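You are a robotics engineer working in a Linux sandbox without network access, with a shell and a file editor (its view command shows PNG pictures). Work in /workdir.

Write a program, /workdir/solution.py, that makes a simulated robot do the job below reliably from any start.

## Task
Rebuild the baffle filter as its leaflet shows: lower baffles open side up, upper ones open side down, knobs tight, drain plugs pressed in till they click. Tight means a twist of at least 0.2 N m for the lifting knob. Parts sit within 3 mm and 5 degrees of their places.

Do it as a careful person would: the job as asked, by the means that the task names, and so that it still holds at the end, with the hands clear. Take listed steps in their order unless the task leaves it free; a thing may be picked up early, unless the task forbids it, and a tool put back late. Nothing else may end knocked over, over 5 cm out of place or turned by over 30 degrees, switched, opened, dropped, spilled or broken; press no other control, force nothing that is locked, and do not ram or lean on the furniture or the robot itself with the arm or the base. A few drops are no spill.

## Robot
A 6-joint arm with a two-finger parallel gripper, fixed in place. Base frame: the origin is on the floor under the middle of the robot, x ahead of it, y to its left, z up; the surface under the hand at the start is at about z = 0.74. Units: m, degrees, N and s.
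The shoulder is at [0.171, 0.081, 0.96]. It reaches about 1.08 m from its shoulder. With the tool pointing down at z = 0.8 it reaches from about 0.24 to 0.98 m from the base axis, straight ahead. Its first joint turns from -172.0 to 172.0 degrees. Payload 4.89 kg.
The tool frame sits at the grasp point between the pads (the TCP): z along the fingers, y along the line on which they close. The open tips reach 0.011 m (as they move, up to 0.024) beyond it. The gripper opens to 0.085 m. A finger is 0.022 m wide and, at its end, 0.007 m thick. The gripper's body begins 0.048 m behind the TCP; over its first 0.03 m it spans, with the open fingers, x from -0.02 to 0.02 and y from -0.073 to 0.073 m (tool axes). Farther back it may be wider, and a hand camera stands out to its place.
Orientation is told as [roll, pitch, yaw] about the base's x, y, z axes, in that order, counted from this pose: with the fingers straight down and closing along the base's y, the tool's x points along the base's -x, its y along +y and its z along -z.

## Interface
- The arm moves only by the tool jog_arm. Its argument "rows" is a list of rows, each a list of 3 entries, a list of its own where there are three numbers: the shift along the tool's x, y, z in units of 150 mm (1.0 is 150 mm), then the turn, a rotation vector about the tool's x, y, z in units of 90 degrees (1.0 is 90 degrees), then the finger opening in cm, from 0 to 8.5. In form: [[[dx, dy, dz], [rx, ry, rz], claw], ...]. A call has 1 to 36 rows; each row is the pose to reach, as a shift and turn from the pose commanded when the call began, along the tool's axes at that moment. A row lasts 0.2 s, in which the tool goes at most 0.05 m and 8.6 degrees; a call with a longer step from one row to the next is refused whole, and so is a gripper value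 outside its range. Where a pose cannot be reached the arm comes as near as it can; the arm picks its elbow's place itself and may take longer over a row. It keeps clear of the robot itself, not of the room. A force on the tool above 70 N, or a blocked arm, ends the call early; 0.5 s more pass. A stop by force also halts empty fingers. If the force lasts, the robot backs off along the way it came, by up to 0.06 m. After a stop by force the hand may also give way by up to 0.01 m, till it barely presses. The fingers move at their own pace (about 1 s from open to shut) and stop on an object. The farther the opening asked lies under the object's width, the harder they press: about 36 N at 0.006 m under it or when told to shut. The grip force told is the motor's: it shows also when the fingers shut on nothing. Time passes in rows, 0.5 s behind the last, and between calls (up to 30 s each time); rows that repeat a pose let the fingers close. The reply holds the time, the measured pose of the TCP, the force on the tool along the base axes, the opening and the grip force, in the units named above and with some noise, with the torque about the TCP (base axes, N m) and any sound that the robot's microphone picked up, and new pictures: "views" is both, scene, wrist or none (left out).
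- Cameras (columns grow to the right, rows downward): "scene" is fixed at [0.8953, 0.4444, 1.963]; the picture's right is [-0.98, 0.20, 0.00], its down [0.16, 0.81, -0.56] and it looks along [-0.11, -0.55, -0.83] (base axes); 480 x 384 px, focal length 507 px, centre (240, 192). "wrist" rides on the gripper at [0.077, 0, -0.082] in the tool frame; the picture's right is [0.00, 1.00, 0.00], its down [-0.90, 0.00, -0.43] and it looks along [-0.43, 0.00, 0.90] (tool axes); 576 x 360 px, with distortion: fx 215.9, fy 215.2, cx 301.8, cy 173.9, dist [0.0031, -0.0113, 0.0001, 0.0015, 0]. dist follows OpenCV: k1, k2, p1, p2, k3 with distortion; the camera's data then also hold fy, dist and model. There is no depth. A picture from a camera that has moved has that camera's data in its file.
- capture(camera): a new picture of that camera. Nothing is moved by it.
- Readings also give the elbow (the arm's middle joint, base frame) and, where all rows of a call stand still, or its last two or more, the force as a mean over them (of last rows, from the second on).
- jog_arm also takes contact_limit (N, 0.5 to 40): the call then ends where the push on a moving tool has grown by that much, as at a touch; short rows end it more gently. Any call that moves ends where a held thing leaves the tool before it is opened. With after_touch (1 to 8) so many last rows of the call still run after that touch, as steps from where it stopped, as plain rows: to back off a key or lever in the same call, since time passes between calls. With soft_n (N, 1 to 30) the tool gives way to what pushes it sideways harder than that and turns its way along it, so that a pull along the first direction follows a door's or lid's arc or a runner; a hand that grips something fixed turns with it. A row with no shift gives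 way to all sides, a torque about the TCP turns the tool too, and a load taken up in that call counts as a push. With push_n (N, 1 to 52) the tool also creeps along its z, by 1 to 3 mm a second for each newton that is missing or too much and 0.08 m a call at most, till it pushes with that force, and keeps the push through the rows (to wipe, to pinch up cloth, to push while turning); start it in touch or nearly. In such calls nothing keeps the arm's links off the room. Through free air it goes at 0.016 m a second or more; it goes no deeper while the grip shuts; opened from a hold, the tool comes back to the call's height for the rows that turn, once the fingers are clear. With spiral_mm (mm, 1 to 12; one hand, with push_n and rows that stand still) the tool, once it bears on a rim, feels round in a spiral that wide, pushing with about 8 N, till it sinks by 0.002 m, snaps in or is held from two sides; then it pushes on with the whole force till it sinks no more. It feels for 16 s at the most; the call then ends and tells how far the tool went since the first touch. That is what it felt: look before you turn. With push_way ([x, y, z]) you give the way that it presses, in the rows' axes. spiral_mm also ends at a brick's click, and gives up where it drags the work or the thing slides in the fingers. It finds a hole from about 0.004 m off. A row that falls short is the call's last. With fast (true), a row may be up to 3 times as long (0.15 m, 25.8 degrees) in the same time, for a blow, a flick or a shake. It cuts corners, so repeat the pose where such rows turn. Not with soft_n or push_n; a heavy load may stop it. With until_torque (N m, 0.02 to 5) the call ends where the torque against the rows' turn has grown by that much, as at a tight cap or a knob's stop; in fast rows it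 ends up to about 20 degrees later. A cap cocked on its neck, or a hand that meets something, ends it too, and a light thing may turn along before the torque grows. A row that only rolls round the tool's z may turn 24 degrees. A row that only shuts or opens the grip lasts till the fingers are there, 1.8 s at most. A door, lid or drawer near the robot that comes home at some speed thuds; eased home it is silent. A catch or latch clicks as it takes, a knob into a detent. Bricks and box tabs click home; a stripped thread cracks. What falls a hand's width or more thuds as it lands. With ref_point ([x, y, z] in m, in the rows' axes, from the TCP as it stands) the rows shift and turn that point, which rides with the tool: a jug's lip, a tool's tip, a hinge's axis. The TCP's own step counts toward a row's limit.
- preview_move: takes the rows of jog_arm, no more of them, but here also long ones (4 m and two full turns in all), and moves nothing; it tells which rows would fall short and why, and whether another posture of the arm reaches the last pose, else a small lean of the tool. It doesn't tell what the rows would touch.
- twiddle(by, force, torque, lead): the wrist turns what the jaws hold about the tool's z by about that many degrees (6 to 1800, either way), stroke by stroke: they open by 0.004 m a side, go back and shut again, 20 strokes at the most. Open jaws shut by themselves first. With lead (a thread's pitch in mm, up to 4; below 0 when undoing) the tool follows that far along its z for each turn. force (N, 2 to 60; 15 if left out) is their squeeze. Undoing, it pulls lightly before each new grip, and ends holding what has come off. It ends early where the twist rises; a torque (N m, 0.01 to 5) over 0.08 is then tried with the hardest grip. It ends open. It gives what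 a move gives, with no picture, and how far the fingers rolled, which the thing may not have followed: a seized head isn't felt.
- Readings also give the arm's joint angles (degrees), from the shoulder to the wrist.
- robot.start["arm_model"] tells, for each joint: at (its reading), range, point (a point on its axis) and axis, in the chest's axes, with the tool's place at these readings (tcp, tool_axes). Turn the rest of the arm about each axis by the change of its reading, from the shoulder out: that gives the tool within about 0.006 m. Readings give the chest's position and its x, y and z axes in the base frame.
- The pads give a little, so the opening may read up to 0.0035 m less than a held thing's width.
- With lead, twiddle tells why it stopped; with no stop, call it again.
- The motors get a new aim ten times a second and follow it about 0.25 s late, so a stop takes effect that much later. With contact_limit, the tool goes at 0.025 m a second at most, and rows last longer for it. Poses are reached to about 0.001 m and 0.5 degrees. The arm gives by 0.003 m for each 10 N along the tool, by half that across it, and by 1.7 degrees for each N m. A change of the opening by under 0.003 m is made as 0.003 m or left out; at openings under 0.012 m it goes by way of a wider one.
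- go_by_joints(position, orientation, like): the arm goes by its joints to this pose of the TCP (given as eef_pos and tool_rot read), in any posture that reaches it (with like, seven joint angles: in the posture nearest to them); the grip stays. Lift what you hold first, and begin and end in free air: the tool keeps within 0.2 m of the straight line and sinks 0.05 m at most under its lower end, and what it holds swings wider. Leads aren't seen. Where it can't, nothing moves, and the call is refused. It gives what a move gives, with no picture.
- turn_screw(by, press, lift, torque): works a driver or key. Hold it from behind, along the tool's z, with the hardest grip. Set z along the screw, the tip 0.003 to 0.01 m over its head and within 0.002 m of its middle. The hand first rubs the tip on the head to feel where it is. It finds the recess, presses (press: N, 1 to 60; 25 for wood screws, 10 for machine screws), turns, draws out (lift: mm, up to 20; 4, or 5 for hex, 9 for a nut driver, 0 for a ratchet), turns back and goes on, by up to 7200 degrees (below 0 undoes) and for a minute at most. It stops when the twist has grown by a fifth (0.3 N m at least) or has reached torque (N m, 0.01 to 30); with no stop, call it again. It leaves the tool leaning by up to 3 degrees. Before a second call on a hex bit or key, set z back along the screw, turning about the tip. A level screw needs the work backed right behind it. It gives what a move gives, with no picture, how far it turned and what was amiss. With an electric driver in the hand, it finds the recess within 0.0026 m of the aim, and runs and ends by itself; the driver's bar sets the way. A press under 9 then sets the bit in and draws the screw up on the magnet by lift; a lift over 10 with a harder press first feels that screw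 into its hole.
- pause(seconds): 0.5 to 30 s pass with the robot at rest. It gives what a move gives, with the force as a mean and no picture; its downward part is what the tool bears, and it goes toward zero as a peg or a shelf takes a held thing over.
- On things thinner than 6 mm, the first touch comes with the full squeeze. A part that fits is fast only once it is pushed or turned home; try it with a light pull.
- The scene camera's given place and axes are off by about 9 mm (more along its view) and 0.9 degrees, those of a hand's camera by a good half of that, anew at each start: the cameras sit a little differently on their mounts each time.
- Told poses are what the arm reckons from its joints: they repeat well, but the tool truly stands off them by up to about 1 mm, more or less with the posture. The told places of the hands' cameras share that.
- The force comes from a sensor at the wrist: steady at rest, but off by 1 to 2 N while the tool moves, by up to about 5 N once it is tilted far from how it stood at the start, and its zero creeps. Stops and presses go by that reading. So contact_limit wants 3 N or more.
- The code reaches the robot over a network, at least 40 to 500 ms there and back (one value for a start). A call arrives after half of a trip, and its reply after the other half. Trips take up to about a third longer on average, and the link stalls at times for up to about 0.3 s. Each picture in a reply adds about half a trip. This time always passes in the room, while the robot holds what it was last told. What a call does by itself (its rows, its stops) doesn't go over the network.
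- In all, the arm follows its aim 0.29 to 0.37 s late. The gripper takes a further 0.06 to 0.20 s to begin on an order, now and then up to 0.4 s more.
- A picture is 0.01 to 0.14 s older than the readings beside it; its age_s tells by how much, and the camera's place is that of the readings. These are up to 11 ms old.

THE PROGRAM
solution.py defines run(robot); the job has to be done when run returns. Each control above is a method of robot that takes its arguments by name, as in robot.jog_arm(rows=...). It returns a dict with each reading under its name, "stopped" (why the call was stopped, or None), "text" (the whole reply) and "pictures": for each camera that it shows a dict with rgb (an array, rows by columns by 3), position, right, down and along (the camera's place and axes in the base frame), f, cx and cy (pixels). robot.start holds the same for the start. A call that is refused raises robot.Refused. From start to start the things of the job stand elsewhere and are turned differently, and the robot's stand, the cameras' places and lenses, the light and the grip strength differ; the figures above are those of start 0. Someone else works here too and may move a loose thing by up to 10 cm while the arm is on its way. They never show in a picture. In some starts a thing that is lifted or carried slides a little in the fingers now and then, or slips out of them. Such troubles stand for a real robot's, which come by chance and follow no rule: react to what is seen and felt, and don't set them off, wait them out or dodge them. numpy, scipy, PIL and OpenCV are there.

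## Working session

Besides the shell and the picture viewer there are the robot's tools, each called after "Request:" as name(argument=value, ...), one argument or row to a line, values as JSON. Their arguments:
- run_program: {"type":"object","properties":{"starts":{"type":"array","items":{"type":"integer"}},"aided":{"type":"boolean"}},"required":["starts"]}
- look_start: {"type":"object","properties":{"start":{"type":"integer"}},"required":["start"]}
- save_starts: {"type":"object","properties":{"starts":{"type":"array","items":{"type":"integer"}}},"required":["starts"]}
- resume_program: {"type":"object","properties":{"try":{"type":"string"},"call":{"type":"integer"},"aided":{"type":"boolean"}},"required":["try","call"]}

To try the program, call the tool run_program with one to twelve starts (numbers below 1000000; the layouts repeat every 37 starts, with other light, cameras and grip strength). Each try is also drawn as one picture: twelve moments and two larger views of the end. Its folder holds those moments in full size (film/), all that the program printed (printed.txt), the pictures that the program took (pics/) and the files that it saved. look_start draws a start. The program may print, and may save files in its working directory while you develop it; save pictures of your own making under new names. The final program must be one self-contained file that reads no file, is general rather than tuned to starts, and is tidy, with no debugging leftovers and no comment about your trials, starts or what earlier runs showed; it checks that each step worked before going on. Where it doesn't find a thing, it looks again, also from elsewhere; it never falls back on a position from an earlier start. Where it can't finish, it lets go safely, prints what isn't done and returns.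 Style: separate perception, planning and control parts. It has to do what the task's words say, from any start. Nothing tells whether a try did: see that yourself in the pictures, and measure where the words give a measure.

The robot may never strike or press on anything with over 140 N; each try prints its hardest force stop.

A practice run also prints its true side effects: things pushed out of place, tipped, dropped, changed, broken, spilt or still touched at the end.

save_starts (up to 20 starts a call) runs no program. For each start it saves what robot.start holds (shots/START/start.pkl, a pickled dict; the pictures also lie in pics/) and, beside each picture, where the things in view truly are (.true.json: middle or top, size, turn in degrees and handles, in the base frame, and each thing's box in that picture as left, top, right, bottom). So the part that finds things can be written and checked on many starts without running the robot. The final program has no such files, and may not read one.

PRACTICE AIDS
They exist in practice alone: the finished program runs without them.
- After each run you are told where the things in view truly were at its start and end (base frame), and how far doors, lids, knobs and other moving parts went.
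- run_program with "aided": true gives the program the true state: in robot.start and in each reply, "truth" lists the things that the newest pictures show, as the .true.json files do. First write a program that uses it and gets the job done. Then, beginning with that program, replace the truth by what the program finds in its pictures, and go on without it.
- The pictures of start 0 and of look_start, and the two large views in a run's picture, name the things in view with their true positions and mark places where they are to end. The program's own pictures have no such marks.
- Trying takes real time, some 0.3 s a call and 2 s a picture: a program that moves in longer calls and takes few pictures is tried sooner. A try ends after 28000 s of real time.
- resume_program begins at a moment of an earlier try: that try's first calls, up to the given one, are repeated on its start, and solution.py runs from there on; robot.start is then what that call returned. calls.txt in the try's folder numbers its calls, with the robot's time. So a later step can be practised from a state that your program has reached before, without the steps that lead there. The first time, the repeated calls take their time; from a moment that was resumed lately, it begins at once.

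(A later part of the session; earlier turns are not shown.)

```bash
cd /workdir; cat src/a_geometry.py src/b_view.py
```

```text
"""Rebuilds the baffle filter: lower baffles, upper baffles, keeper bars, knobs, plugs.

The file has five parts:
  Geometry    rigid poses and the shapes of the parts, the bench and the hand
  Perception  finding the bench, the frame and the parts by fitting their edges to pictures
  Planning    reach, clearance, grasps, places to set a part down and ways between them
  Control     the calls to the robot
  Job         the steps of the leaflet, each checked before the next

Lengths are in metres and angles in degrees; shapes are drawn in millimetres.
A pose is a 4 x 4 matrix in the base frame unless its name says otherwise.
"""
from collections import Counter, defaultdict, namedtuple
from contextlib import suppress
from copy import copy
from dataclasses import dataclass, replace
from functools import cached_property, lru_cache, partial
from itertools import product

import cv2
import numpy as np
from scipy.optimize import linprog
from scipy.spatial import ConvexHull
from scipy.spatial.transform import Rotation

# =====================================================================================
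# Geometry
# =====================================================================================

MM = 0.001
UP = np.array([0.0, 0.0, 1.0])
FINGERS_DOWN = np.diag([-1.0, 1.0, -1.0, 1.0])


def make_pose(position=(0, 0, 0), axes=np.eye(3)):
    """A pose, or a stack of poses, from positions and axes."""
    position, axes = np.asarray(position, float), np.asarray(axes, float)
    pose = np.zeros(np.broadcast_shapes(position.shape[:-1], axes.shape[:-2]) + (4, 4))
    pose[..., :3, :3], pose[..., :3, 3], pose[..., 3, 3] = axes, position, 1
    return pose


def shift(x=0.0, y=0.0, z=0.0):
    return make_pose(np.stack(np.broadcast_arrays(x, y, z), -1))


def spin(axis, degrees):
    vector = np.multiply.outer(degrees, np.eye(3)["xyz".index(axis)])
    return make_pose(axes=Rotation.from_rotvec(vector, degrees=True).as_matrix())


def inverse(pose):
    return np.linalg.inv(pose)


def carry(pose, points):
    """Points given in a pose's own axes, told in the axes that the pose is given in."""
    return np.asarray(points) @ pose[:3, :3].T + pose[:3, 3]


def unit(vectors):
    return vectors / np.maximum(np.linalg.norm(vectors, axis=-1, keepdims=True), 1e-12)


def dot(a, b):
    return (a * b).sum(-1)


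def angle_between(a, b):
    return np.degrees(np.arccos(np.clip(dot(unit(a), unit(b)), -1, 1)))


def distance(a, b):
    return np.linalg.norm(a[..., :3, 3] - b[..., :3, 3], axis=-1)


def turn_between(a, b):
    cosine = (np.einsum("...ij,...ij", a[..., :3, :3], b[..., :3, :3]) - 1) / 2
    return np.degrees(np.arccos(np.clip(cosine, -1, 1)))


def heading(pose):
    """The direction of a pose's x axis about the vertical."""
    return np.degrees(np.arctan2(pose[1, 0], pose[0, 0]))


def tool_pose(reading):
    axes = Rotation.from_euler("xyz", reading["tool_rot"], degrees=True).as_matrix()
    return make_pose(reading["eef_pos"], axes) @ FINGERS_DOWN


def nudged(pose, step):
    """The pose shifted by step[:3] and turned about its origin by step[3:] (radians)."""
    return make_pose(pose[:3, 3] + step[:3], Rotation.from_rotvec(step[3:]).as_matrix() @ pose[:3, :3])


def raised(pose, height):
    return shift(z=height) @ pose


def step_between(start, goal):
    """The step that nudges one pose into another."""
    turn = Rotation.from_matrix(goal[:3, :3] @ start[:3, :3].T).as_rotvec()
    return np.r_[goal[:3, 3] - start[:3, 3], turn]


def aligning(a, b):
    """The least rotation that brings direction a onto direction b."""
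    return Rotation.from_rotvec(unit(np.cross(a, b)) * angle_between(a, b), degrees=True).as_matrix()


def level_grid(xs, ys):
    """Points that span a level rectangle."""
    return np.array([(x, y, 0) for x in np.linspace(*xs, 11) for y in np.linspace(*ys, 11)])


def box(x0, x1, y0, y1, z0, z1):
    return np.array(list(product((x0, x1), (y0, y1), (z0, z1))), float)


def turned(profile, x=0.0, y=0.0, sides=20):
    """Corners of a body turned about an upright axis, from its (radius, height) profile."""
    angles = np.arange(sides) * 2 * np.pi / sides
    return np.array([(x + r * np.cos(a), y + r * np.sin(a), z) for r, z in profile for a in angles])


def with_twins(solids):
    """The solids and their copies, half a turn about z."""
    return [np.array(solid, float) * sign for solid in solids for sign in ((1, 1, 1), (-1, -1, 1))]


class Shape:
    """A union of convex solids, with sample points along the edges that a camera can see.

    Holes are drawn as solids too; they show their rim and hide nothing.
    """

    def __init__(self, solids, holes=(), spacing=1.5):
        pieces = [self._sample(np.asarray(corners) * MM, spacing * MM) for corners in (*solids, *holes)]
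        bodies = pieces[:len(solids)]
        self.corners = [np.asarray(corners) * MM for corners in solids]
        self.outlines = [np.vstack([corners, edges[:, 0]]) for corners, (_, edges) in zip(self.corners, bodies)]
        self.planes = np.vstack([planes for planes, _ in bodies]).astype(np.float32)
        self.first_planes = np.cumsum([0] + [len(planes) for planes, _ in bodies[:-1]])
        edges = [edges[~self._flush(edges)] for _, edges in bodies]
        for _, rim in pieces[len(solids):]:
            edges.append(rim[(np.abs(rim[:, 2:, 2]) > 0.99).any(1)])
        self.points, self.tangents, self.normals_a, self.normals_b = np.vstack(edges).transpose(1, 0, 2)
        self.creased = dot(self.normals_a, self.normals_b) < 0.85
        self.size = np.ptp(np.vstack(self.corners), axis=0)

    @staticmethod
    def _sample(corners, spacing):
        """The faces of a convex solid, and (point, tangent, normal, normal) along its edges."""
        hull = ConvexHull(corners)
        face = (hull.equations[:, :3] @ hull.equations[:, :3].T > 0.9995).argmax(1)
        samples = []
        for i, neighbours in enumerate(hull.neighbors):
            for opposite, j in enumerate(neighbours):
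                if j > i and face[i] != face[j]:
                    a, b = corners[np.delete(hull.simplices[i], opposite)]
                    count = max(1, round((np.linalg.norm(b - a) / spacing) ** 0.7))
                    rest = (unit(b - a), hull.equations[i, :3], hull.equations[j, :3])
                    samples += [(a + (b - a) * (k + 0.5) / count, *rest) for k in range(count)]
        return hull.equations[np.unique(face)], np.array(samples)

    def _flush(self, edges):
        """Which edge samples lie where two solids run smoothly into each other."""
        points, _, a, b = edges.transpose(1, 0, 2)
        flush = np.zeros(len(points), bool)
        for normal, other in ((a, b), (b, a)):
            outward = unit(other - normal * dot(normal, other)[:, None]) * 0.2 * MM
            above = points + normal * 0.05 * MM
            flush |= self.contains(above - outward) & ~self.contains(above + outward)
        return flush

    def apart(self, a, b):
        """How far the shape's points lie from themselves in two poses, at the most."""
        return np.linalg.norm(carry(a, self.points) - carry(b, self.points), axis=1).max()

    def contains(self, points):
        heights = points @ self.planes[:, :3].T + self.planes[:, 3]
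        return (np.maximum.reduceat(heights, self.first_planes, axis=1) < 0).any(1)

    def hides(self, points, eye):
        """Which points this shape hides from the eye; both are in the shape's own axes."""
        normals, offsets = self.planes[:, :3].T, self.planes[:, 3] + 0.03 * MM
        near = (points + unit(eye - points) * 0.3 * MM).astype(np.float32) @ normals + offsets
        fall = near - (eye.astype(np.float32) @ normals + offsets)
        crossing = near / np.where(np.abs(fall) < 1e-9, 1e-9, fall)
        enters = np.maximum.reduceat(np.where(fall > -1e-9, crossing, 0), self.first_planes, axis=1)
        leaves = np.minimum.reduceat(np.where(fall > -1e-9, 1, crossing), self.first_planes, axis=1)
        return (np.maximum(enters, 0) < np.minimum(leaves, 1)).any(1)

    def visible(self, eye):
        """Indices of the edge samples that show as outlines or creases from the eye."""
        a, b = (dot(eye - self.points, normals) > 0 for normals in (self.normals_a, self.normals_b))
        index = np.flatnonzero((a != b) | (self.creased & a))
        return index[~self.hides(self.points[index], eye)]


def frame_shape():
    """The frame: x along it, y across it, z up from its underside."""
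    solids = [
        [(x, y, z) for x in (-164, 164) for y, z in ((86, 0), (102, 0), (102, 28), (88, 28), (86, 24))],
        box(-130.6, 130.6, 66, 86, 0, 6),
        [(x, y, z) for y in (-86, 86) for x, z in ((130.6, 0), (135, 0), (135, 22), (132.6, 22), (130.6, 16.5))],
        box(160.6, 164, -86, 86, 0, 22),
        box(135, 160.6, -86, 86, 0, 3),
        turned([(9.15, 3), (9.15, 22)], x=147.4),
        turned([(2.95, 28), (2.95, 50)], y=94, sides=10),
    ]
    for x in (-110, 110):
        solids.append(turned([(2.9, 28), (2.9, 40), (1.9, 42)], x, 94, sides=10))
    for x in range(-92, 93, 46):
        post, tab = ((7.15, 6), (7.15, 20), (5.15, 26)), ((2.7, 26), (1.3, 32))
        for start, profile in ((72, post), (79, tab)):
            solids.append([(x + side * w, y, z) for side in (-1, 1) for y in (start, 86) for w, z in profile])
    return Shape(with_twins(solids), with_twins([turned([(5.45, 19), (5.45, 22)], x=147.4)]), spacing=2.5)


FRAME = frame_shape()

# The bench: x toward the leaflet, y to the left, z up from the middle of the mat's top.
MAT_SIZE = np.array([359, 878]) * MM
MAT_THICKNESS = 10 * MM
TABLE_HEIGHT = 0.74
TABLE_FRONT, BACK_WALL, RIGHT_WALL, TABLE_LEFT = -0.44, 0.374, -0.62, 0.60
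TABLE_MIDDLE = np.array([TABLE_FRONT + BACK_WALL, RIGHT_WALL + TABLE_LEFT]) / 2
TABLE_SIZE = np.array([BACK_WALL - TABLE_FRONT, TABLE_LEFT - RIGHT_WALL])
MAT = Shape([box(-179.5, 179.5, -439, 439, -10, 0)])
HOLDERS = Shape([turned([(2.5, 0), (2.5, 9)], 148.5, y, sides=8) for y in (-226, -276)]
                + [turned([(7.5, 0), (7.5, 12)], 148.5, y, sides=12) for y in (-336, -386)])
LEAFLET_FOOT, LEAFLET_SIDE, LEAFLET_SLOPE = 0.192, 0.213, 1.83
LEAFLET = Shape([[(x, y, z) for y in (-215, 215) for x, z in ((192, -10), (335, 260), (374, 260), (374, -10))]], spacing=9)

Kind = namedtuple("Kind", "name count colour round shape")

# Each part has its origin where it is held, and z up as it finally sits; a baffle opens toward z.
BAFFLE = Kind("baffle", 11, "pale", False, Shape(
    with_twins([box(-85, 85, 13.7, 15, -7, 7), box(-85, 85, 3.25, 13.7, -7, -5.7)])
    + [box(-77, 77, -3.25, 3.25, -7, -5.7)]))
BAR = Kind("keeper bar", 2, "dark", False, Shape(
    [box(-128, 128, -14.8, 14.8, -5.4, 5.4)],
    [turned([(3.65, 2), (3.65, 5.4)], x, 7.7, sides=16) for x in (-110, 0, 110)]))
KNOB = Kind("knob", 2, "dark", True, Shape(
    [turned([(11, -8.5), (13.7, -6), (13.7, 6), (11, 9)]), turned([(6.3, -18), (6.3, -8.5)])],
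    [turned([(3.4, -18), (3.4, -15)], sides=16)]))
PLUG = Kind("drain plug", 2, "red", True, Shape(
    [turned([(7.9, -6.1), (7.9, 6.1)]), turned([(2.9, -15.2), (4.2, -13), (4.2, -6.1)])]))


@dataclass(eq=False)
class Thing:
    """Something with a shape at a pose. A loose part also keeps the views that it was measured in."""
    shape: Shape
    pose: np.ndarray
    kind: Kind = None
    views: tuple = ()

    @property
    def position(self):
        return self.pose[:3, 3]

    def hides(self, points, eye):
        into = inverse(self.pose)
        return self.shape.hides(carry(into, points), carry(into, eye))


FULLY_OPEN = 85 * MM


def tip_depth(opening):
    """How far the fingertips stand out beyond the TCP at this opening."""
    return np.sqrt(0.0575 ** 2 - (opening / 2 - 0.0057) ** 2) - 0.033


def finger_solids(opening):
    """Pads and linkages of both fingers in the tool's axes (mm)."""
    face, tip = opening / 2 / MM, tip_depth(opening) / MM
    swing = np.arcsin(0.037 / 0.0575) - np.arcsin((opening / 2 - 0.0057) / 0.0575)
    knuckle = np.array([30.6 + 31.5 * np.cos(swing), -87.3 + 31.5 * np.sin(swing)])

    def slab(half_width, outline):
        return [(x, y, z) for x in (-half_width, half_width) for y, z in outline]

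    return with_twins([
        box(-11, 11, face, face + 7.5, tip - 37.5, tip),
        slab(11, [(face + 7.5, tip - 16), (face + 13, tip - 22), (face + 15, tip - 40), (face, tip - 40)]),
        slab(14, [(face + 2, tip - 39), (face + 28, tip - 45), (knuckle[0] + 8, knuckle[1] + 3),
                  (knuckle[0] + 6, knuckle[1] - 8), (25, -90)]),
        slab(19.5, [(face + 1, tip - 43), (face + 12, tip - 39), (20, -80), (7, -76)]),
    ])


PALM = [turned([(34, -62), (41, -92), (41, -185)], sides=16)]
KNUCKLES = [box(-20, 20, -22, 22, -90, -48)]
HAND_CAMERA = [box(56, 108, -24, 24, -118, -68), box(35, 70, -10, 10, -128, -95)]
HAND_BLOCK = [box(-66, -35, -20, 20, -132, -84)]


@lru_cache(maxsize=None)
def hand_shape(opening_mm):
    return Shape(finger_solids(opening_mm * MM) + PALM, spacing=6)


# =====================================================================================
# Perception
# =====================================================================================

MAT_WARMTH, WOOD_WARMTH = -0.66, 0.52    # log(red / blue) of mat and table; the parts are near 0


def told_camera(picture):
    left, _, right = np.linalg.svd(np.stack([picture[axis] for axis in ("right", "down", "along")], 1))
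    return make_pose(picture["position"], left @ right)


class View:
    """A picture with the pose of its camera. A wrist view also knows the hand in front of the lens."""

    def __init__(self, picture, camera, hand=None):
        self.rgb, self.camera, self.hand = picture["rgb"], camera, hand
        self.focal = np.array([picture["f"], picture.get("fy", picture["f"])])
        self.centre = np.array([picture["cx"], picture["cy"]]) - 0.5
        self.distortion = np.array(picture.get("dist", np.zeros(5)), float)
        self.hand_margin, self.taken = 4, np.zeros(self.rgb.shape[:2], np.float32)

    @property
    def eye(self):
        return self.camera[:3, 3]

    def move_camera(self, camera, hand_margin=4):
        self.camera, self.hand_margin = camera, hand_margin
        self.__dict__.pop("clear", None)

    def project(self, points):
        """Pixels of points in the base frame; what the lens cannot see lands far outside."""
        local = (points - self.eye) @ self.camera[:3, :3]
        depth = np.maximum(local[..., 2], 1e-4)
        x, y = local[..., 0] / depth, local[..., 1] / depth
        k1, k2, p1, p2, k3 = self.distortion
        r2 = x * x + y * y
        inner = np.minimum(r2, 3.5)
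        gain = 1 + inner * (k1 + inner * (k2 + inner * k3))
        u = x * gain + 2 * p1 * x * y * inner / np.maximum(r2, 1e-12) + p2 * (inner + 2 * np.minimum(x * x, 3.5))
        v = y * gain + 2 * p2 * x * y * inner / np.maximum(r2, 1e-12) + p1 * (inner + 2 * np.minimum(y * y, 3.5))
        return np.clip(np.stack([u, v], -1) * self.focal + self.centre, -5000, 5000)

    def sample(self, image, pixels):
        """An image of this view's size, read at a table of pixels."""
        pixels = pixels.astype(np.float32)
        return cv2.remap(image, pixels[..., 0], pixels[..., 1], cv2.INTER_LINEAR)

    def shows(self, pixels):
        """Which pixels lie inside the picture and clear of the hand."""
        return self.sample(self.clear, pixels[None])[0] > 0.99 if len(pixels) else np.zeros(0, bool)

    def without(self, things):
        """The same view, with the edges of these things marked as taken so that no other thing is matched to them."""
        taken = np.zeros(self.taken.shape, np.uint8)
        for thing in things:
            _, pixels, along = edges_in_sight(self, thing.shape, thing.pose, [other for other in things if other is not thing])
            strokes = np.round(np.stack([pixels - 4 * along, pixels + 4 * along], 1) * 8).astype(np.int32)
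            cv2.polylines(taken, list(strokes), False, 1, thickness=2, shift=3)
        view = copy(self)
        view.taken = taken.astype(np.float32)
        return view

    def cover(self, solids, grow=0):
        """The mask of convex solids, each given by points on it."""
        mask = np.zeros(self.rgb.shape[:2], np.uint8)
        for points in solids:
            points = points[(points - self.eye) @ self.camera[:3, 2] > 5 * MM]
            if len(points) > 2:
                hull = cv2.convexHull(np.round(self.project(points) * 8).astype(np.int32))
                cv2.fillConvexPoly(mask, hull, 1, shift=3)
        disc = cv2.getStructuringElement(cv2.MORPH_ELLIPSE, (2 * grow + 1, 2 * grow + 1))
        return cv2.dilate(mask, disc) > 0

    def silhouette(self, things, grow=0):
        return self.cover([carry(thing.pose, outline) for thing in things for outline in thing.shape.outlines], grow)

    @cached_property
    def clear(self):
        clear = np.zeros(self.rgb.shape[:2], np.float32)
        clear[3:-3, 3:-3] = 1
        if self.hand is not None:
            clear[self.silhouette([self.hand], self.hand_margin)] = 0
        return clear

    @cached_property
    def smooth(self):
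        """The picture on a scale that gives dark and bright edges a like weight."""
        return 10 * np.sqrt(cv2.GaussianBlur(self.rgb.astype(np.float32), (0, 0), 0.7) + 10)

    @cached_property
    def grain(self):
        slope = np.linalg.norm(self.smooth[:, 1:] - self.smooth[:, :-1], axis=2)
        return float(np.median(slope))

    @cached_property
    def slopes(self):
        """Products xx, 2xy and yy of the picture's slopes, in units of its grain."""
        x, y = (cv2.Sobel(self.smooth, -1, *order, scale=1 / 8 / self.grain) for order in ((1, 0), (0, 1)))
        return np.dstack([dot(x, x), 2 * dot(x, y), dot(y, y)])

    @cached_property
    def logs(self):
        return np.log(cv2.GaussianBlur(self.rgb.astype(np.float32), (0, 0), 0.9) + 6)

    @cached_property
    def warmth(self):
        """Red over blue with the colour cast taken out: -1 on the mat, 0 on grey, 1 on the table."""
        warmth = self.logs[..., 0] - self.logs[..., 2]
        few = warmth[::4, ::4]
        casts = np.r_[few[few < MAT_WARMTH / 2] - MAT_WARMTH, few[few > WOOD_WARMTH / 2] - WOOD_WARMTH, 0]
        warmth = warmth - np.median(casts)
        return warmth / np.where(warmth < 0, -MAT_WARMTH, WOOD_WARMTH)

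    @cached_property
    def grey(self):
        """How surely each pixel is neither mat nor table (0 to 1)."""
        return np.clip((0.7 - np.abs(self.warmth)) / 0.35, 0, 1)

    @cached_property
    def red(self):
        """How surely each pixel is red (0 to 1)."""
        red, green, blue = self.logs.transpose(2, 0, 1)
        return np.clip((red - green - np.abs(green - blue) - 0.15) / 0.3, 0, 1)

    @cached_property
    def contrast(self):
        """How much brighter each pixel is than the mat or table around it (log)."""
        light, ground = self.logs.mean(2), (1 - self.grey) * self.clear + 1e-4
        return light - cv2.blur(light * ground, (61, 61)) / cv2.blur(ground, (61, 61))

    @cached_property
    def solid_grey(self):
        """Grey without the thin seam between mat and table."""
        return cv2.morphologyEx(self.grey, cv2.MORPH_OPEN, np.ones((5, 5), np.uint8))

    @cached_property
    def pale(self):
        return self.solid_grey * np.clip((self.contrast + 0.45) / 0.25, 0, 1)

    @cached_property
    def dark(self):
        dull = self.solid_grey * np.clip((0.5 - self.contrast) / 0.25, 0, 1)
        return np.maximum(dull, np.clip((-self.contrast - 0.25) / 0.6, 0, 1)) * (1 - self.red)


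# Edge samples of a shape (own axes) with the picture edges found next to them.
Matches = namedtuple("Matches", "points pixels normals strength")

# What is known of a pose beforehand: spreads of shift and turn along the given axes.
Prior = namedtuple("Prior", "pose axes shift turn")


def edges_in_sight(view, shape, pose, blockers):
    """The edge samples that the view shows (own axes), their pixels and their directions in the picture."""
    index = shape.visible(carry(inverse(pose), view.eye))
    points = carry(pose, shape.points[index])
    pixels = view.project(points)
    along = view.project(points + shape.tangents[index] @ pose[:3, :3].T * 0.1 * MM) - pixels
    free = view.sample(view.taken, pixels[None])[0] < 0.5 if len(pixels) else True
    keep = np.flatnonzero(view.shows(pixels) & free & (np.linalg.norm(along, axis=1) > 0.01))
    for thing in blockers if len(keep) else ():
        keep = keep[~thing.hides(points[keep], view.eye)]
    return shape.points[index[keep]], pixels[keep], unit(along[keep])


def edge_scores(view, shape, pose, poses, blockers=(), groups=None):
    """For each of the poses near `pose`, how much picture edge lies under the shape's edges (0 to 1).

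    `groups` sorts edge samples into groups that are to count alike.
    """
    points, _, along = edges_in_sight(view, shape, pose, blockers)
    if not len(points):
        return np.zeros(len(poses))
    every = len(points) // 400 + 1
    points, (x, y) = points[::every], along[::every].T
    pixels = view.project(points @ poses[:, :3, :3].transpose(0, 2, 1) + poses[:, None, :3, 3])
    across = np.sqrt(np.abs(dot(view.sample(view.slopes, pixels), np.stack([y * y, -x * y, x * x], -1))))
    members = [np.ones(len(points))] if groups is None else groups(points)
    return np.mean([across / (across + 3) @ group / (group.sum() + 2) for group in members], axis=0)


def slide(view, shape, pose, span, stride, yaws=(0,), blockers=()):
    """The pose, shifted and turned in the level plane, that has the most picture edges under its own."""
    steps = np.arange(-(span // stride), span // stride + 1) * stride
    poses = np.array([nudged(pose, np.array([0, 0, 0, 0, 0, yaw])) for yaw in np.radians(yaws)])
    poses = (shift(steps[:, None], steps).reshape(-1, 1, 4, 4) @ poses).reshape(-1, 4, 4)
    scores = edge_scores(view, shape, pose, poses, blockers)
    return poses[scores.argmax()] if scores.any() else pose


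def match_edges(view, shape, pose, reach, blockers=()):
    """For each edge sample in sight, the most likely picture edge within reach (pixels) across it."""
    points, pixels, along = edges_in_sight(view, shape, pose, blockers)
    normals = along[:, ::-1] * (-1, 1)
    if not len(points):
        return Matches(points, pixels, normals, np.zeros(0))
    offsets = np.arange(-reach - 1, reach + 1.01, 0.5)
    across = pixels[:, None] + offsets[:, None] * normals[:, None]
    profile = sum(view.sample(view.smooth, across + side * along[:, None]) for side in (-1, 0, 1)) / 3
    slope = np.linalg.norm(profile[:, 2:] - profile[:, :-2], axis=2) / view.grain
    offsets, inner = offsets[2:-2], slope[:, 1:-1]
    peaks = (inner >= slope[:, :-2]) & (inner > slope[:, 2:])
    merit = peaks * np.sqrt(inner) * np.exp(-(offsets / reach) ** 2)
    best, rows = merit.argmax(1), np.arange(len(points))
    before, peak, after = (slope[rows, best + k] for k in range(3))
    found = offsets[best] + 0.25 * np.clip((before - after) / np.minimum(before - 2 * peak + after, -1e-6), -1, 1)
    strength = np.clip((peak - 1.3) / 2, 0, 1) * (merit.max(1) > 0)
    return Matches(points, pixels + normals * found[:, None], normals, strength)


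def edge_misses(view, matches, pose):
    """How far (pixels) each sample lies off its edge, and how that changes as the sample shifts."""
    points = carry(pose, matches.points)
    misses = dot(view.project(points) - matches.pixels, matches.normals)
    local = (points - view.eye) @ view.camera[:3, :3]
    pull = matches.normals * view.focal / local[:, 2:]
    slopes = np.c_[pull, -dot(pull, local[:, :2]) / local[:, 2]] @ view.camera[:3, :3].T
    return points, misses, slopes


def robust_weights(matches, misses, reach):
    return matches.strength / (1 + (3 * misses / reach) ** 2)


def prior_information(prior):
    axes = np.kron(np.eye(2), prior.axes)
    return axes @ np.diag(np.r_[np.array(prior.shift) * MM, np.radians(prior.turn)] ** -2.0) @ axes.T


def fit_pose(shape, views, prior, reaches=(4, 2.5, 1.5), blockers=(), start=None):
    """The pose that lays the shape's edges onto the pictures' edges."""
    pose, information = prior.pose if start is None else start, prior_information(prior)
    for reach in reaches:
        found = [(view, match_edges(view, shape, pose, reach, blockers)) for view in views]
        for _ in range(3):
            normal, pull = information.copy(), information @ step_between(pose, prior.pose)
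            for view, matches in found:
                points, misses, slopes = edge_misses(view, matches, pose)
                rows = np.c_[slopes, np.cross(points - pose[:3, 3], slopes)]
                weighted = rows.T * robust_weights(matches, misses, reach)
                normal, pull = normal + weighted @ rows, pull - weighted @ misses
            pose = nudged(pose, np.linalg.solve(normal, pull))
    return pose


def edge_support(view, shape, pose, blockers=()):
    """The edge samples in sight (own axes) and how well a picture edge bears each one out (0 to 1)."""
    matches = match_edges(view, shape, pose, 2, blockers)
    misses = edge_misses(view, matches, pose)[1]
    return matches.points, matches.strength * np.exp(-(misses / 1.1) ** 2)


class TopView:
    """A view redrawn as a map of one level plane."""

    def __init__(self, view, centre, half_size, cell):
        self.view, self.centre, self.cell = view, centre, cell
        x, y = (np.arange(-half, half, cell) for half in half_size)
        self.local = np.stack(np.broadcast_arrays(x[None], y[:, None], 0.0), -1)
        self.points = carry(centre, self.local)
        self.pixels = view.project(self.points)
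        self.seen = self.draw(view.clear) > 0.99

    def draw(self, image):
        return self.view.sample(image.astype(np.float32), self.pixels)

    def rectangle(self, size, yaw, radius):
        """A rectangle about the middle of a square stamp."""
        offsets = np.arange(-radius, radius + 1) * self.cell
        cos, sin = np.cos(np.radians(yaw)), np.sin(np.radians(yaw))
        along, across = offsets * cos + offsets[:, None] * sin, offsets[:, None] * cos - offsets * sin
        inside = np.minimum(size[0] / 2 - np.abs(along), size[1] / 2 - np.abs(across))
        return np.clip(inside / self.cell + 0.5, 0, 1).astype(np.float32)

    def search(self, evidence, layers, yaws):
        """Best score and yaw, cell by cell, of a stamp made of nested (size, weight) rectangles.

        Each weight is spread over the part of its rectangle that the one before leaves free.
        """
        radius = int(np.hypot(*layers[-1][0]) / 2 / self.cell) + 1
        best, best_yaw = np.full(evidence.shape, -np.inf), np.zeros(evidence.shape)
        for yaw in yaws:
            stamp, inner = 0, 0
            for size, weight in layers:
                outer = self.rectangle(size, yaw, radius)
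                stamp, inner = stamp + (outer - inner) * weight / (outer - inner).sum(), outer
            score = cv2.filter2D(evidence.astype(np.float32), -1, stamp, borderType=cv2.BORDER_CONSTANT)
            best_yaw[score > best] = yaw
            best = np.maximum(best, score)
        return best, best_yaw

    def best_pose(self, scores, yaws):
        cell = np.unravel_index(scores.argmax(), scores.shape)
        return self.centre @ shift(*self.local[cell]) @ spin("z", yaws[cell])

    def best_poses(self, scores, yaws, spacing, count, least):
        """So many of the best poses that score at least so much and lie this far apart along their own axes."""
        poses = []
        while len(poses) < count and scores.max() > least:
            poses.append(self.best_pose(scores, yaws))
            scores = scores * (np.abs(carry(inverse(poses[-1]), self.points)[..., :2]) > spacing).any(2)
        return poses
```

```bash
cd /workdir; cat src/c_bench.py src/d_parts.py
```

```text
LEVEL = np.eye(3)


def level_prior(pose, height=0.05):
    """The prior for something that lies flat at a known height, anywhere near."""
    return Prior(pose, LEVEL, (50, 50, height), (0.01, 0.01, 10))


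def mean_support(views, shape, pose, blockers=()):
    support = np.concatenate([edge_support(view, shape, pose, blockers)[1] for view in views])
    return support.mean() if len(support) >= 12 else 0.0


def twin_nearest(pose, like):
    return pose if pose[:3, 0] @ like[:3, 0] > 0 else pose @ spin("z", 180)


def find_bench(views, near, half_size, yaws):
    """The bench's pose from the blue mat, or None; its x points away from the robot."""
    maps = [TopView(view, near, half_size, 6 * MM) for view in views]
    blue = np.clip(sum(top.draw(-top.view.warmth) * top.seen for top in maps), -1, 1)
    scores, best_yaws = maps[0].search(blue, [(MAT_SIZE, 1), (MAT_SIZE + 0.07, -1)], yaws)
    if scores.max() < 0.5:
        return None
    bench = maps[0].best_pose(scores, best_yaws)
    bench = fit_pose(MAT, views, level_prior(bench), (10, 6, 4, 2.5, 1.5))
    return bench if bench[:3, 0] @ bench[:3, 3] > 0 else bench @ spin("z", 180)


def find_frame(view, bench, shape=FRAME, like=None, blockers=()):
    """The frame's pose from its grey ring, or None.

    `like` is its earlier pose. At the first sighting there is none, and the pose takes up the camera's error.
    """
    top = TopView(view, bench @ shift(z=14 * MM), (0.36, 0.42), 3 * MM)
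    layers = [((0.250, 0.125), -0.3), ((0.328, 0.204), 1), ((0.362, 0.238), -0.7)]
    scores, yaws = top.search((top.draw(view.grey) - 0.4) * top.seen, layers, range(0, 180, 3))
    rough = top.best_pose(scores, yaws) @ shift(z=-14 * MM)
    rough = rough if like is None else twin_nearest(rough, like)
    fits = []
    for nearer in (-0.05, -0.025, 0, 0.025, 0.05) if like is None else (0,):
        pose = shift(*(view.eye - rough[:3, 3]) * nearer) @ rough
        pose = slide(view, shape, pose, 18 * MM, 2 * MM, (-3, -1.5, 0, 1.5, 3), blockers)
        prior = Prior(pose, LEVEL, (50, 50, 10), (1, 1, 10)) if like is None else level_prior(pose)
        pose = fit_pose(shape, [view], prior, (4, 3, 2, 1.5), blockers)
        fits.append((mean_support([view], shape, pose, blockers), pose))
    support, pose = max(fits, key=lambda fit: fit[0])
    return pose if support > 0.48 else None


class WristCamera:
    """Turns replies into views, and measures how the camera really sits on the hand."""

    def __init__(self, start):
        self.told_mount = inverse(tool_pose(start)) @ told_camera(start["pictures"]["wrist"])
        self.mount, self.calibrated = self.told_mount, False
        self.lens = View(start["pictures"]["wrist"], self.told_mount, Thing(hand_shape(FULLY_OPEN / MM), np.eye(4)))

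    def view(self, reply):
        picture = reply["pictures"]["wrist"]
        tool = make_pose(reply["eef_pos"], (told_camera(picture) @ inverse(self.told_mount))[:3, :3])
        hand = Thing(hand_shape(round(reply["gripper_width"] / MM)), tool)
        view = View(picture, tool @ self.mount, hand)
        view.hand_margin = 2 if self.calibrated else 20
        return view

    def calibrate(self, views, sightings):
        """Fit the mount and the frame's pose to views of the frame; sightings are its poses view by view."""
        first = sightings[0]
        twins = [twin_nearest(pose, first) for pose in sightings]
        frame = shift(first[0, 3], first[1, 3], TABLE_HEIGHT + MAT_THICKNESS) @ spin("z", heading(first))
        priors = (level_prior(frame, height=0.3), Prior(self.told_mount, LEVEL, (8, 8, 8), (0.7, 0.7, 0.7)))
        information = np.zeros((12, 12))
        information[:6, :6], information[6:, 6:] = map(prior_information, priors)
        found = [match_edges(view, FRAME, pose, 1.5) for view, pose in zip(views, twins)]
        alone = [mean_support([view], FRAME, pose) for view, pose in zip(views, twins)]
        for reach in (60, 20, 6, 2.5, 1.5, 1.5):
            if reach < 3:
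                found = [match_edges(view, FRAME, frame, reach) for view in views]
            for _ in range(2):
                normal = information.copy()
                pull = information @ np.r_[step_between(frame, priors[0].pose), step_between(self.mount, self.told_mount)]
                for view, matches in zip(views, found):
                    points, misses, slopes = edge_misses(view, matches, frame)
                    tool_axes = view.hand.pose[:3, :3]
                    rows = np.c_[slopes, np.cross(points - frame[:3, 3], slopes),
                                 -slopes @ tool_axes, -np.cross(points - view.eye, slopes) @ tool_axes]
                    weighted = rows.T * robust_weights(matches, misses, reach)
                    normal, pull = normal + weighted @ rows, pull - weighted @ misses
                step = np.linalg.solve(normal, pull)
                frame, self.mount = nudged(frame, step[:6]), nudged(self.mount, step[6:])
                for view in views:
                    view.move_camera(view.hand.pose @ self.mount)
        self.calibrated = all(mean_support([view], FRAME, frame) > best - 0.07 for view, best in zip(views, alone))
        return frame if self.calibrated else None


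def settled(ground, shape, pose):
    """The pose lowered and tipped on the ground till its middle sinks no further."""
    for limit in (0.3, 0.2, 0.05):
        arms = shape.points @ pose[:3, :3].T
        arms = arms[arms[:, 2] < np.percentile(arms[:, 2], 60)]
        gaps = arms[:, 2] + pose[2, 3] - ground.height_under(arms + pose[:3, 3])
        lifts = np.c_[np.ones(len(arms)), arms[:, 1], -arms[:, 0]]
        rise, *tip = linprog([1, 0, 0], -lifts, gaps, bounds=[(None, None), (-limit, limit), (-limit, limit)]).x
        pose = nudged(pose, np.array([0, 0, rise, *tip, 0]))
        if np.abs(tip).max() < 0.01:
            break
    return pose


def ways_to_lie(kind, yaw):
    """The orientations in which a part can rest on a level top."""
    if kind.round:
        lying = [spin("z", turn) @ spin("y", tilt) for turn in range(0, 360, 24) for tilt in (90, 72, 108)]
        return [np.eye(4), spin("x", 180), *lying]
    if kind is BAR:
        return [spin("z", yaw), spin("z", yaw + 180)]
    return [spin("z", yaw) @ spin("x", roll) for roll in (0, 180, 90, -90)]


def distinct(poses):
    kept = []
    for pose in poses:
        if all(abs(pose[2, 3] - other[2, 3]) > 1.5 * MM or turn_between(pose, other) > 4 for other in kept):
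            kept.append(pose)
    return kept


# How well a picture bears a part out: a score, the share of its edges found and the share of its colour.
Likeness = namedtuple("Likeness", "score edges colour")


def in_sight(view, part):
    """The share of a part that lies inside the picture and clear of the hand."""
    return view.shows(view.project(carry(part.pose, part.shape.points))).mean()


def sharpness(view, part):
    """Pixels for each millimetre of level ground at the part."""
    ray = view.eye - part.position
    return view.focal[0] * MM * ray[2] / dot(ray, ray)


def hollowness(view, baffle):
    """From -1 for a baffle whose top is shaded evenly from side to side, as its back is, to 1 for a trough."""
    x, y = np.meshgrid(np.linspace(-0.07, 0.07, 36), np.linspace(-0.01, 0.01, 21), indexing="ij")
    top = np.sign(baffle.pose[2, 2]) * baffle.shape.size[2] / 2
    pixels = view.project(carry(baffle.pose, np.dstack([x, y, np.full_like(x, top)])))
    pixels = pixels[view.shows(pixels.reshape(-1, 2)).reshape(x.shape).all(1)]
    light = view.sample(view.rgb.astype(np.float32), pixels).mean(2) if len(pixels) else np.zeros((0, 1))
    light = light[np.median(light, axis=1) < 235]
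    if len(light) < 8:
        return 0.0
    profile = np.median(np.log(light + 6), axis=0)
    unevenness = np.std(profile - np.polyval(np.polyfit(y[0], profile, 1), y[0]))
    return np.clip(np.log2(unevenness / 0.009 + 1e-6), -1, 1)


def coloured_area(view, part):
    """Where a picture should have the part's own colour; the sides of long parts mirror the ground."""
    if part.kind.round:
        return view.silhouette([part])
    corners = carry(part.pose, box(-0.5, 0.5, -0.5, 0.5, -0.5, 0.5) * part.shape.size)
    upward = part.pose[:3, 1 + np.abs(part.pose[2, 1:3]).argmax()]
    return view.cover([corners[(corners - part.position) @ upward * upward[2] > 0]]) & view.silhouette([part])


def spread_out(view, points):
    """Weights by which points that fall on one spot of the picture count only once."""
    _, cell, crowd = np.unique(np.floor(view.project(points) / 2) @ (1, 4096), return_inverse=True, return_counts=True)
    return 1 / crowd[cell]


def likeness(view, part, blockers=()):
    points, support = edge_support(view, part.shape, part.pose, blockers)
    inside = coloured_area(view, part) & (view.clear > 0)
    if len(points) < 8 or not inside.any():
        return Likeness(0, 0, 0)
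    colour = getattr(view, part.kind.colour)[inside]
    score = (support - 0.35) @ spread_out(view, carry(part.pose, points)) + 0.15 * (colour - 0.5).sum()
    if part.kind is BAFFLE:
        upward = part.pose[2, 2]
        score += 25 * hollowness(view, part) * np.sign(upward) if abs(upward) > 0.5 else -25
    return Likeness(score, support.mean(), colour.mean())


def plausible(like):
    return like.edges > 0.45 and like.colour > 0.55 or like.edges > 0.37 and like.colour > 0.85


def resting_prior(kind, pose, uneven):
    if kind.round:
        tips = uneven or abs(pose[2, 2]) < 0.9
        return Prior(pose, LEVEL, (10, 10, 0.6), (5, 5, 30) if tips else (1.5, 1.5, 30))
    if uneven:
        return Prior(pose, pose[:3, :3], (20, 20, 0.5), (1, 0.4, 10))
    return Prior(pose, LEVEL, (20, 20, 0.1), (0.05, 0.05, 10))


def identify(kind, views, spot, ground, blockers, earlier=()):
    """The part, resting as it best fits the views, that the first of them shows at a spot or in an earlier pose."""
    view, shape = views[0], kind.shape
    ray = spot[:3, 3] - view.eye
    heights = ground.height_under(carry(spot, shape.points * ((2, 2, 1) if kind.round else (1.1, 1.5, 1))))
    low, high = heights.min(), min(heights.max(), ground.bench[2, 3] + 0.045)
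    uneven = high - low > 2 * MM

    def on_level(way, level):
        heights = shape.points @ way[2, :3]
        shown = 0 if kind.round else heights.max()
        along = (level - heights.min() + shown - view.eye[2]) / ray[2]
        return make_pose(view.eye + ray * along - UP * shown, way[:3, :3])

    def slid(pose):
        return slide(view, shape, pose, 5 * MM, MM, (0,) if kind.round else (-2, 0, 2))

    def best(poses, count, views):
        def score(pose):
            return sum(likeness(each, Thing(shape, pose, kind), blockers).score for each in views)
        return sorted(poses, key=score)[-count:]

    guesses = best([slid(on_level(way, (low + high) / 2)) for way in ways_to_lie(kind, heading(spot))], 5, views)
    if uneven:
        nudges = [shift(x * 3 * MM, y * 3 * MM) for x, y in ((1, 0), (-1, 0), (0, 1), (0, -1))]
        starts = [nudge @ shift(*ray * (level - (low + high) / 2) / ray[2]) @ guess
                  for guess, level, nudge in product(guesses, np.linspace(low, high, 2 + int((high - low) / 0.015)), nudges)]
        guesses = best([slid(pose) for pose in distinct(settled(ground, shape, pose) for pose in starts)], 8, views)

    def fitted(pose):
        return fit_pose(shape, views, resting_prior(kind, pose, uneven), (3, 2, 1.5), blockers)

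    fits = best(map(fitted, [*guesses, *earlier]), 1, views)
    if kind is BAFFLE:
        fits += [fitted(start) for pose in (fits[0], fits[0] @ spin("x", 180)) for start in (pose, slid(pose))]
    pose = best(fits, 1, views)[0]
    if uneven and not kind.round and shape.apart(pose, resting := settled(ground, shape, pose)) < 2.5 * MM:
        pose = fit_pose(shape, views, resting_prior(kind, resting, False), (2, 1.5), blockers)
    return Thing(shape, pose, kind, tuple(views))


def spots_of(kind, view, bench, explained):
    """Level poses at which the picture has a patch of the part's colour and size, the best first."""
    height, cell = (9 * MM, 2 * MM) if kind.round else (12 * MM, 3 * MM)
    top = TopView(view, bench @ shift(*TABLE_MIDDLE, height), TABLE_SIZE / 2 - 8 * MM, cell)
    open_ground = top.seen & (top.draw(explained) < 0.5) & (np.linalg.norm(top.points - view.eye, axis=2) < 0.55)
    evidence = (top.draw(getattr(view, kind.colour)) - 0.3) * open_ground
    size = kind.shape.size[:2]
    if kind.round:
        scores, yaws = top.search(evidence, [(size * 0.8, 1), (size * 1.5, 0), (size * 2.2, -0.8)], [0])
    else:
        scores, yaws = top.search(evidence, [(size, 1), (size + 0.02, -0.5)], range(0, 180, 4))
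    return top.best_poses(scores, yaws, size * 0.8, kind.count + 2, 0.45)


def strays_of(kind, view, bench, near):
    """Level poses near a point at which the picture has the part's outline, or a plug's colour, on any ground."""
    middle = carry(inverse(bench), near)
    strength = np.sqrt(view.slopes[..., 0] + view.slopes[..., 2])
    image = view.red - 0.3 if kind is PLUG else (strength / (strength + 4) - 0.3) * (1 - view.taken)
    size, spots = kind.shape.size[:2], []
    layers, turns = [(size - 7 * MM, -0.5), (size + 4 * MM, 1), (size + 14 * MM, -0.3)], range(0, 180, 2)
    if kind.round:
        layers, turns = [(size * 1.1, 1), (size * 1.8, -0.5)], [0]
    for height in (16 * MM, 38 * MM):
        top = TopView(view, bench @ shift(*middle[:2], height), (0.26, 0.26), 1.5 * MM)
        scores, yaws = top.search(top.draw(image) * top.seen, layers, turns)
        spots += top.best_poses(scores, yaws, size * 0.3, 3, 0.03)
    return spots


def shows_through(view, part, things):
    """How well the view bears out the edges of other things that the part would hide if it were there (0 to 1)."""
    inside = cv2.erode(view.silhouette([part]).astype(np.float32), np.ones((3, 3), np.uint8))
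    hidden = [np.zeros(6)]
    for thing in things:
        points, support = edge_support(view, thing.shape, thing.pose, [other for other in things if other is not thing])
        if len(points):
            points = carry(thing.pose, points)
            hidden.append(support[part.hides(points, view.eye) & (view.sample(inside, view.project(points)[None])[0] > 0.5)])
    return np.concatenate(hidden).mean()


def stretches(kind, points):
    """Edge samples in groups: those at either end of a long part, and the rest."""
    ends = np.sign(points[:, 0]) * (np.abs(points[:, 0]) > kind.shape.size[0] / 2 - 9 * MM) * (not kind.round)
    return [ends == side for side in ((0,) if kind.round else (-1, 0, 1))]


def held_support(view, kind, pose):
    """How well a view bears out a part in the jaws: its edges, each end as much as the middle, and its colour."""
    points, support = edge_support(view, kind.shape, pose)
    groups = [group * spread_out(view, carry(pose, points)) for group in stretches(kind, points)]
    colour = getattr(view, kind.colour)[view.silhouette([Thing(kind.shape, pose)]) & (view.clear > 0)]
    edges = np.mean([(support @ group + 2) / (group.sum() + 5) for group in groups])
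    return edges * (0.5 + colour.sum() / (2 * colour.size + 1))


def measure_held(view, kind, held):
    """The pose of the part in the jaws, in the tool's axes, when it was last at `held`; and its edge support.

    The pads let it slide and pivot only in their own plane. One picture does not tell how far away a small
    part is, so that is left as it was.
    """
    tool, shape = view.hand.pose, kind.shape
    pads = tool @ shift(z=0.02)
    if kind.round:
        x, _, z = held[:3, 3] - carry(inverse(tool), view.eye)
        pads = tool @ shift(*held[:3, 3]) @ spin("y", np.degrees(np.arctan2(x, z)))

    def best(pose, xs=(0,), zs=(0,), pitches=(0,)):
        x, z, pitch = np.array(list(product(xs, zs, pitches))).T
        poses = pads @ shift(x * MM, 0, z * MM) @ spin("y", pitch) @ inverse(pads) @ pose
        return poses[edge_scores(view, shape, pose, poses, groups=partial(stretches, kind)).argmax()]

    def fitted(start, doubt):
        prior = Prior(start, pads[:3, :3], (1, 0.3, 0.05 if kind.round else 0.5), (0.5, 1.5, 0.3))
        pose = fit_pose(shape, [view], prior, (2.5, 1.5, 1.5))
        return held_support(view, kind, pose) - doubt, pose

    fits = [fitted(tool @ held, 0)]
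    if kind.round:
        fits += [fitted(best(tool @ held, np.arange(-9, 9.1, 0.5), pitches=[pitch]), 0.04 + abs(pitch) / 250)
                 for pitch in range(-25, 26, 5)]
    else:
        fits += [fitted(best(fits[0][1], range(-10, 11), range(-2, 10), np.arange(-1.5, 2) + pitch), 0.03 + abs(pitch) / 300)
                 for pitch in range(-12, 13, 4)]
    if not kind.round and max(score for score, _ in fits) < 0.5:
        for middle in range(-90, 91, 20):
            far = pads @ shift(middle * MM) @ inverse(pads) @ fits[0][1]
            fits.append(fitted(best(far, range(-10, 11), pitches=range(-6, 7)), 0.1))
    pose = max(fits, key=lambda fit: fit[0])[1]
    return nudged(held, step_between(held, inverse(tool) @ pose) * (1, 0, 1, 0, 1, 0)), held_support(view, kind, pose)


def well_measured(part):
    """A round part or a tilted one needs two views from different sides."""
    tilt = angle_between(part.pose[:3, 2], UP)
    level = not part.kind.round and abs(tilt - 90 * round(tilt / 90)) < 1.5
    sights = np.array([view.eye for view in part.views] or [UP]) - part.position
    return level or angle_between(sights, sights[0]).max() > 15


class Stock:
    """What is known of the bench: the frame, the seats that are filled and the parts that lie loose."""

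    def __init__(self, bench, frame):
        self.bench, self.frame = bench, Thing(FRAME, frame)
        self.loose, self.filled, self.stray = [], [], None

    @property
    def assembly(self):
        """The frame and the parts that are in it."""
        return [self.frame] + [Thing(seat.kind.shape, self.frame.pose @ seat.poses[0]) for seat in self.filled]

    def terrain(self, without=None):
        others = [part for part in self.loose if part is not without]
        return Terrain(self.bench, [Thing(HOLDERS, self.bench), *self.assembly, *others])

    def holds(self, seat):
        return any(seat is other for other in self.filled)

    def count(self, kind):
        return sum(each.kind is kind for each in self.loose + self.filled)

    def suited(self, seat):
        """The loose parts that can fill a seat; a baffle has to lie the right way up for it."""
        upward = seat.poses[0, 2, 2]
        return [part for part in self.loose if part.kind is seat.kind and (part.kind.round or part.pose[2, 2] * upward > 0.5)]

    def track_frame(self, view, held=()):
        """Fit the frame anew where it was last seen. Tells whether it is still there."""
        blockers = [*self.assembly[1:], *held]
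        fits = []
        for start in (self.frame.pose, slide(view, FRAME, self.frame.pose, 6 * MM, 1.5 * MM, (-1, 0, 1), blockers)):
            prior = Prior(self.frame.pose, LEVEL, (2, 2, 0.2), (0.05, 0.05, 0.5))
            pose = fit_pose(FRAME, [view], prior, (3, 2, 1.5), blockers, start)
            fits.append((mean_support([view], FRAME, pose, blockers) - 0.03 * len(fits), pose))
        support, pose = max(fits, key=lambda fit: fit[0])
        if support > 0.4:
            self.frame.pose = shift(pose[0, 3], pose[1, 3], self.frame.pose[2, 3]) @ spin("z", heading(pose))
        return support > 0.4

    def refind_frame(self, view, held=()):
        """Look for the frame, with what is in it, all over the mat. Tells whether it was found."""
        into_frame = inverse(self.frame.pose)
        whole = Shape([carry(into_frame @ thing.pose, corners) / MM for thing in self.assembly
                       for corners in thing.shape.corners], spacing=2.5)
        pose = find_frame(view, self.bench, whole, self.frame.pose, held)
        if pose is not None:
            self.frame.pose = pose
        return pose is not None

    def shows_seated(self, views, seat, height=0):
        """Whether the views show a part in this seat, or standing this much above it."""
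        kind, blockers = seat.kind, [thing for thing, other in zip(self.assembly, [None, *self.filled]) if other is not seat]
        place = raised(self.frame.pose @ seat.poses[0], height)
        pose = fit_pose(kind.shape, views, Prior(place, LEVEL, (0.7, 0.7, 2), (2, 2, 1)), (4, 3, 2, 1.5), blockers)
        part = Thing(kind.shape, pose, kind)
        like, hidden = likeness(views[0], part, blockers), shows_through(views[0], part, blockers)
        coloured = like.colour > 0.5 or kind.colour == "dark"    # dark parts may glare
        return coloured and like.edges > max(0.47, hidden + seat.lead) and kind.shape.apart(pose, place) < 4.5 * MM

    def beside(self, part):
        """What a part may lie on or behind: the assembly and, if it has strayed, the other loose parts."""
        return self.assembly + [other for other in self.loose if part is self.stray and other is not part]

    def measure(self, part, view):
        """Fit a loose part anew where it was last seen. Tells whether it is still there."""
        top, blockers = 0 if part.kind.round else part.shape.size[2] / 2, self.beside(part)
        spot, ground = make_pose(part.position + UP * top) @ spin("z", heading(part.pose)), Terrain(self.bench, blockers)
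        view = view.without(blockers) if part is self.stray else view
        fits = [identify(part.kind, views, spot, ground, blockers, [part.pose]) for views in ([view], [view, *part.views[:3]])]
        alone, joint = (likeness(view, fit, blockers) for fit in fits)
        fit, like = (fits[1], joint) if joint.edges > alone.edges - 0.15 else (fits[0], alone)
        if plausible(like):
            part.pose, part.views = fit.pose, fit.views
        return plausible(like)

    def update(self, view, target=None):
        """Take in a view: check the parts that it should show, measure the target, add parts that are new."""
        blockers = self.assembly
        for part in list(self.loose):
            sharper = sharpness(view, part) / max((sharpness(earlier, part) for earlier in part.views), default=0.1)
            due = in_sight(view, part) > 0.8 and sharper > 0.6 and (
                sharper > 1.15 or not plausible(likeness(view, part, blockers)))
            if (due or part is target) and not self.measure(part, view):
                self.loose.remove(part)
        explained = view.silhouette([Thing(LEAFLET, self.bench), *blockers, *self.loose], 1)
        ground = Terrain(self.bench, blockers)
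        for kind in (BAR, BAFFLE, KNOB, PLUG):
            for spot in spots_of(kind, view, self.bench, explained):
                part = identify(kind, [view], spot, ground, blockers)
                outline = view.silhouette([part], 1)
                if plausible(likeness(view, part, blockers)) and explained[outline].mean() < 0.45:
                    explained = explained | outline
                    if in_sight(view, part) > (0.9 if kind.round else 0.65) and sharpness(view, part) > 0.35:
                        self.loose.append(part)

    def find_stray(self, kind, view, near):
        """Look for a part that lies on the frame or on other parts, by the edges that nothing known accounts for."""
        known = self.assembly + self.loose
        ground, rest = Terrain(self.bench, known), view.without([*known, Thing(MAT, self.bench), Thing(LEAFLET, self.bench)])
        parts = [identify(kind, [rest], spot, ground, known) for spot in strays_of(kind, rest, self.bench, near)]
        likes = {part: likeness(rest, part, known) for part in parts if in_sight(view, part) > 0.65}
        parts = [part for part, like in likes.items() if like.edges > 0.45 and like.colour > 0.5
                 and all(distance(part.pose, thing.pose) > 5 * MM for thing in known[1:])
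                 and shows_through(view, part, known) < 0.35]
        if parts:
            self.stray = max(parts, key=lambda part: likes[part].score)
            self.loose.append(self.stray)
```

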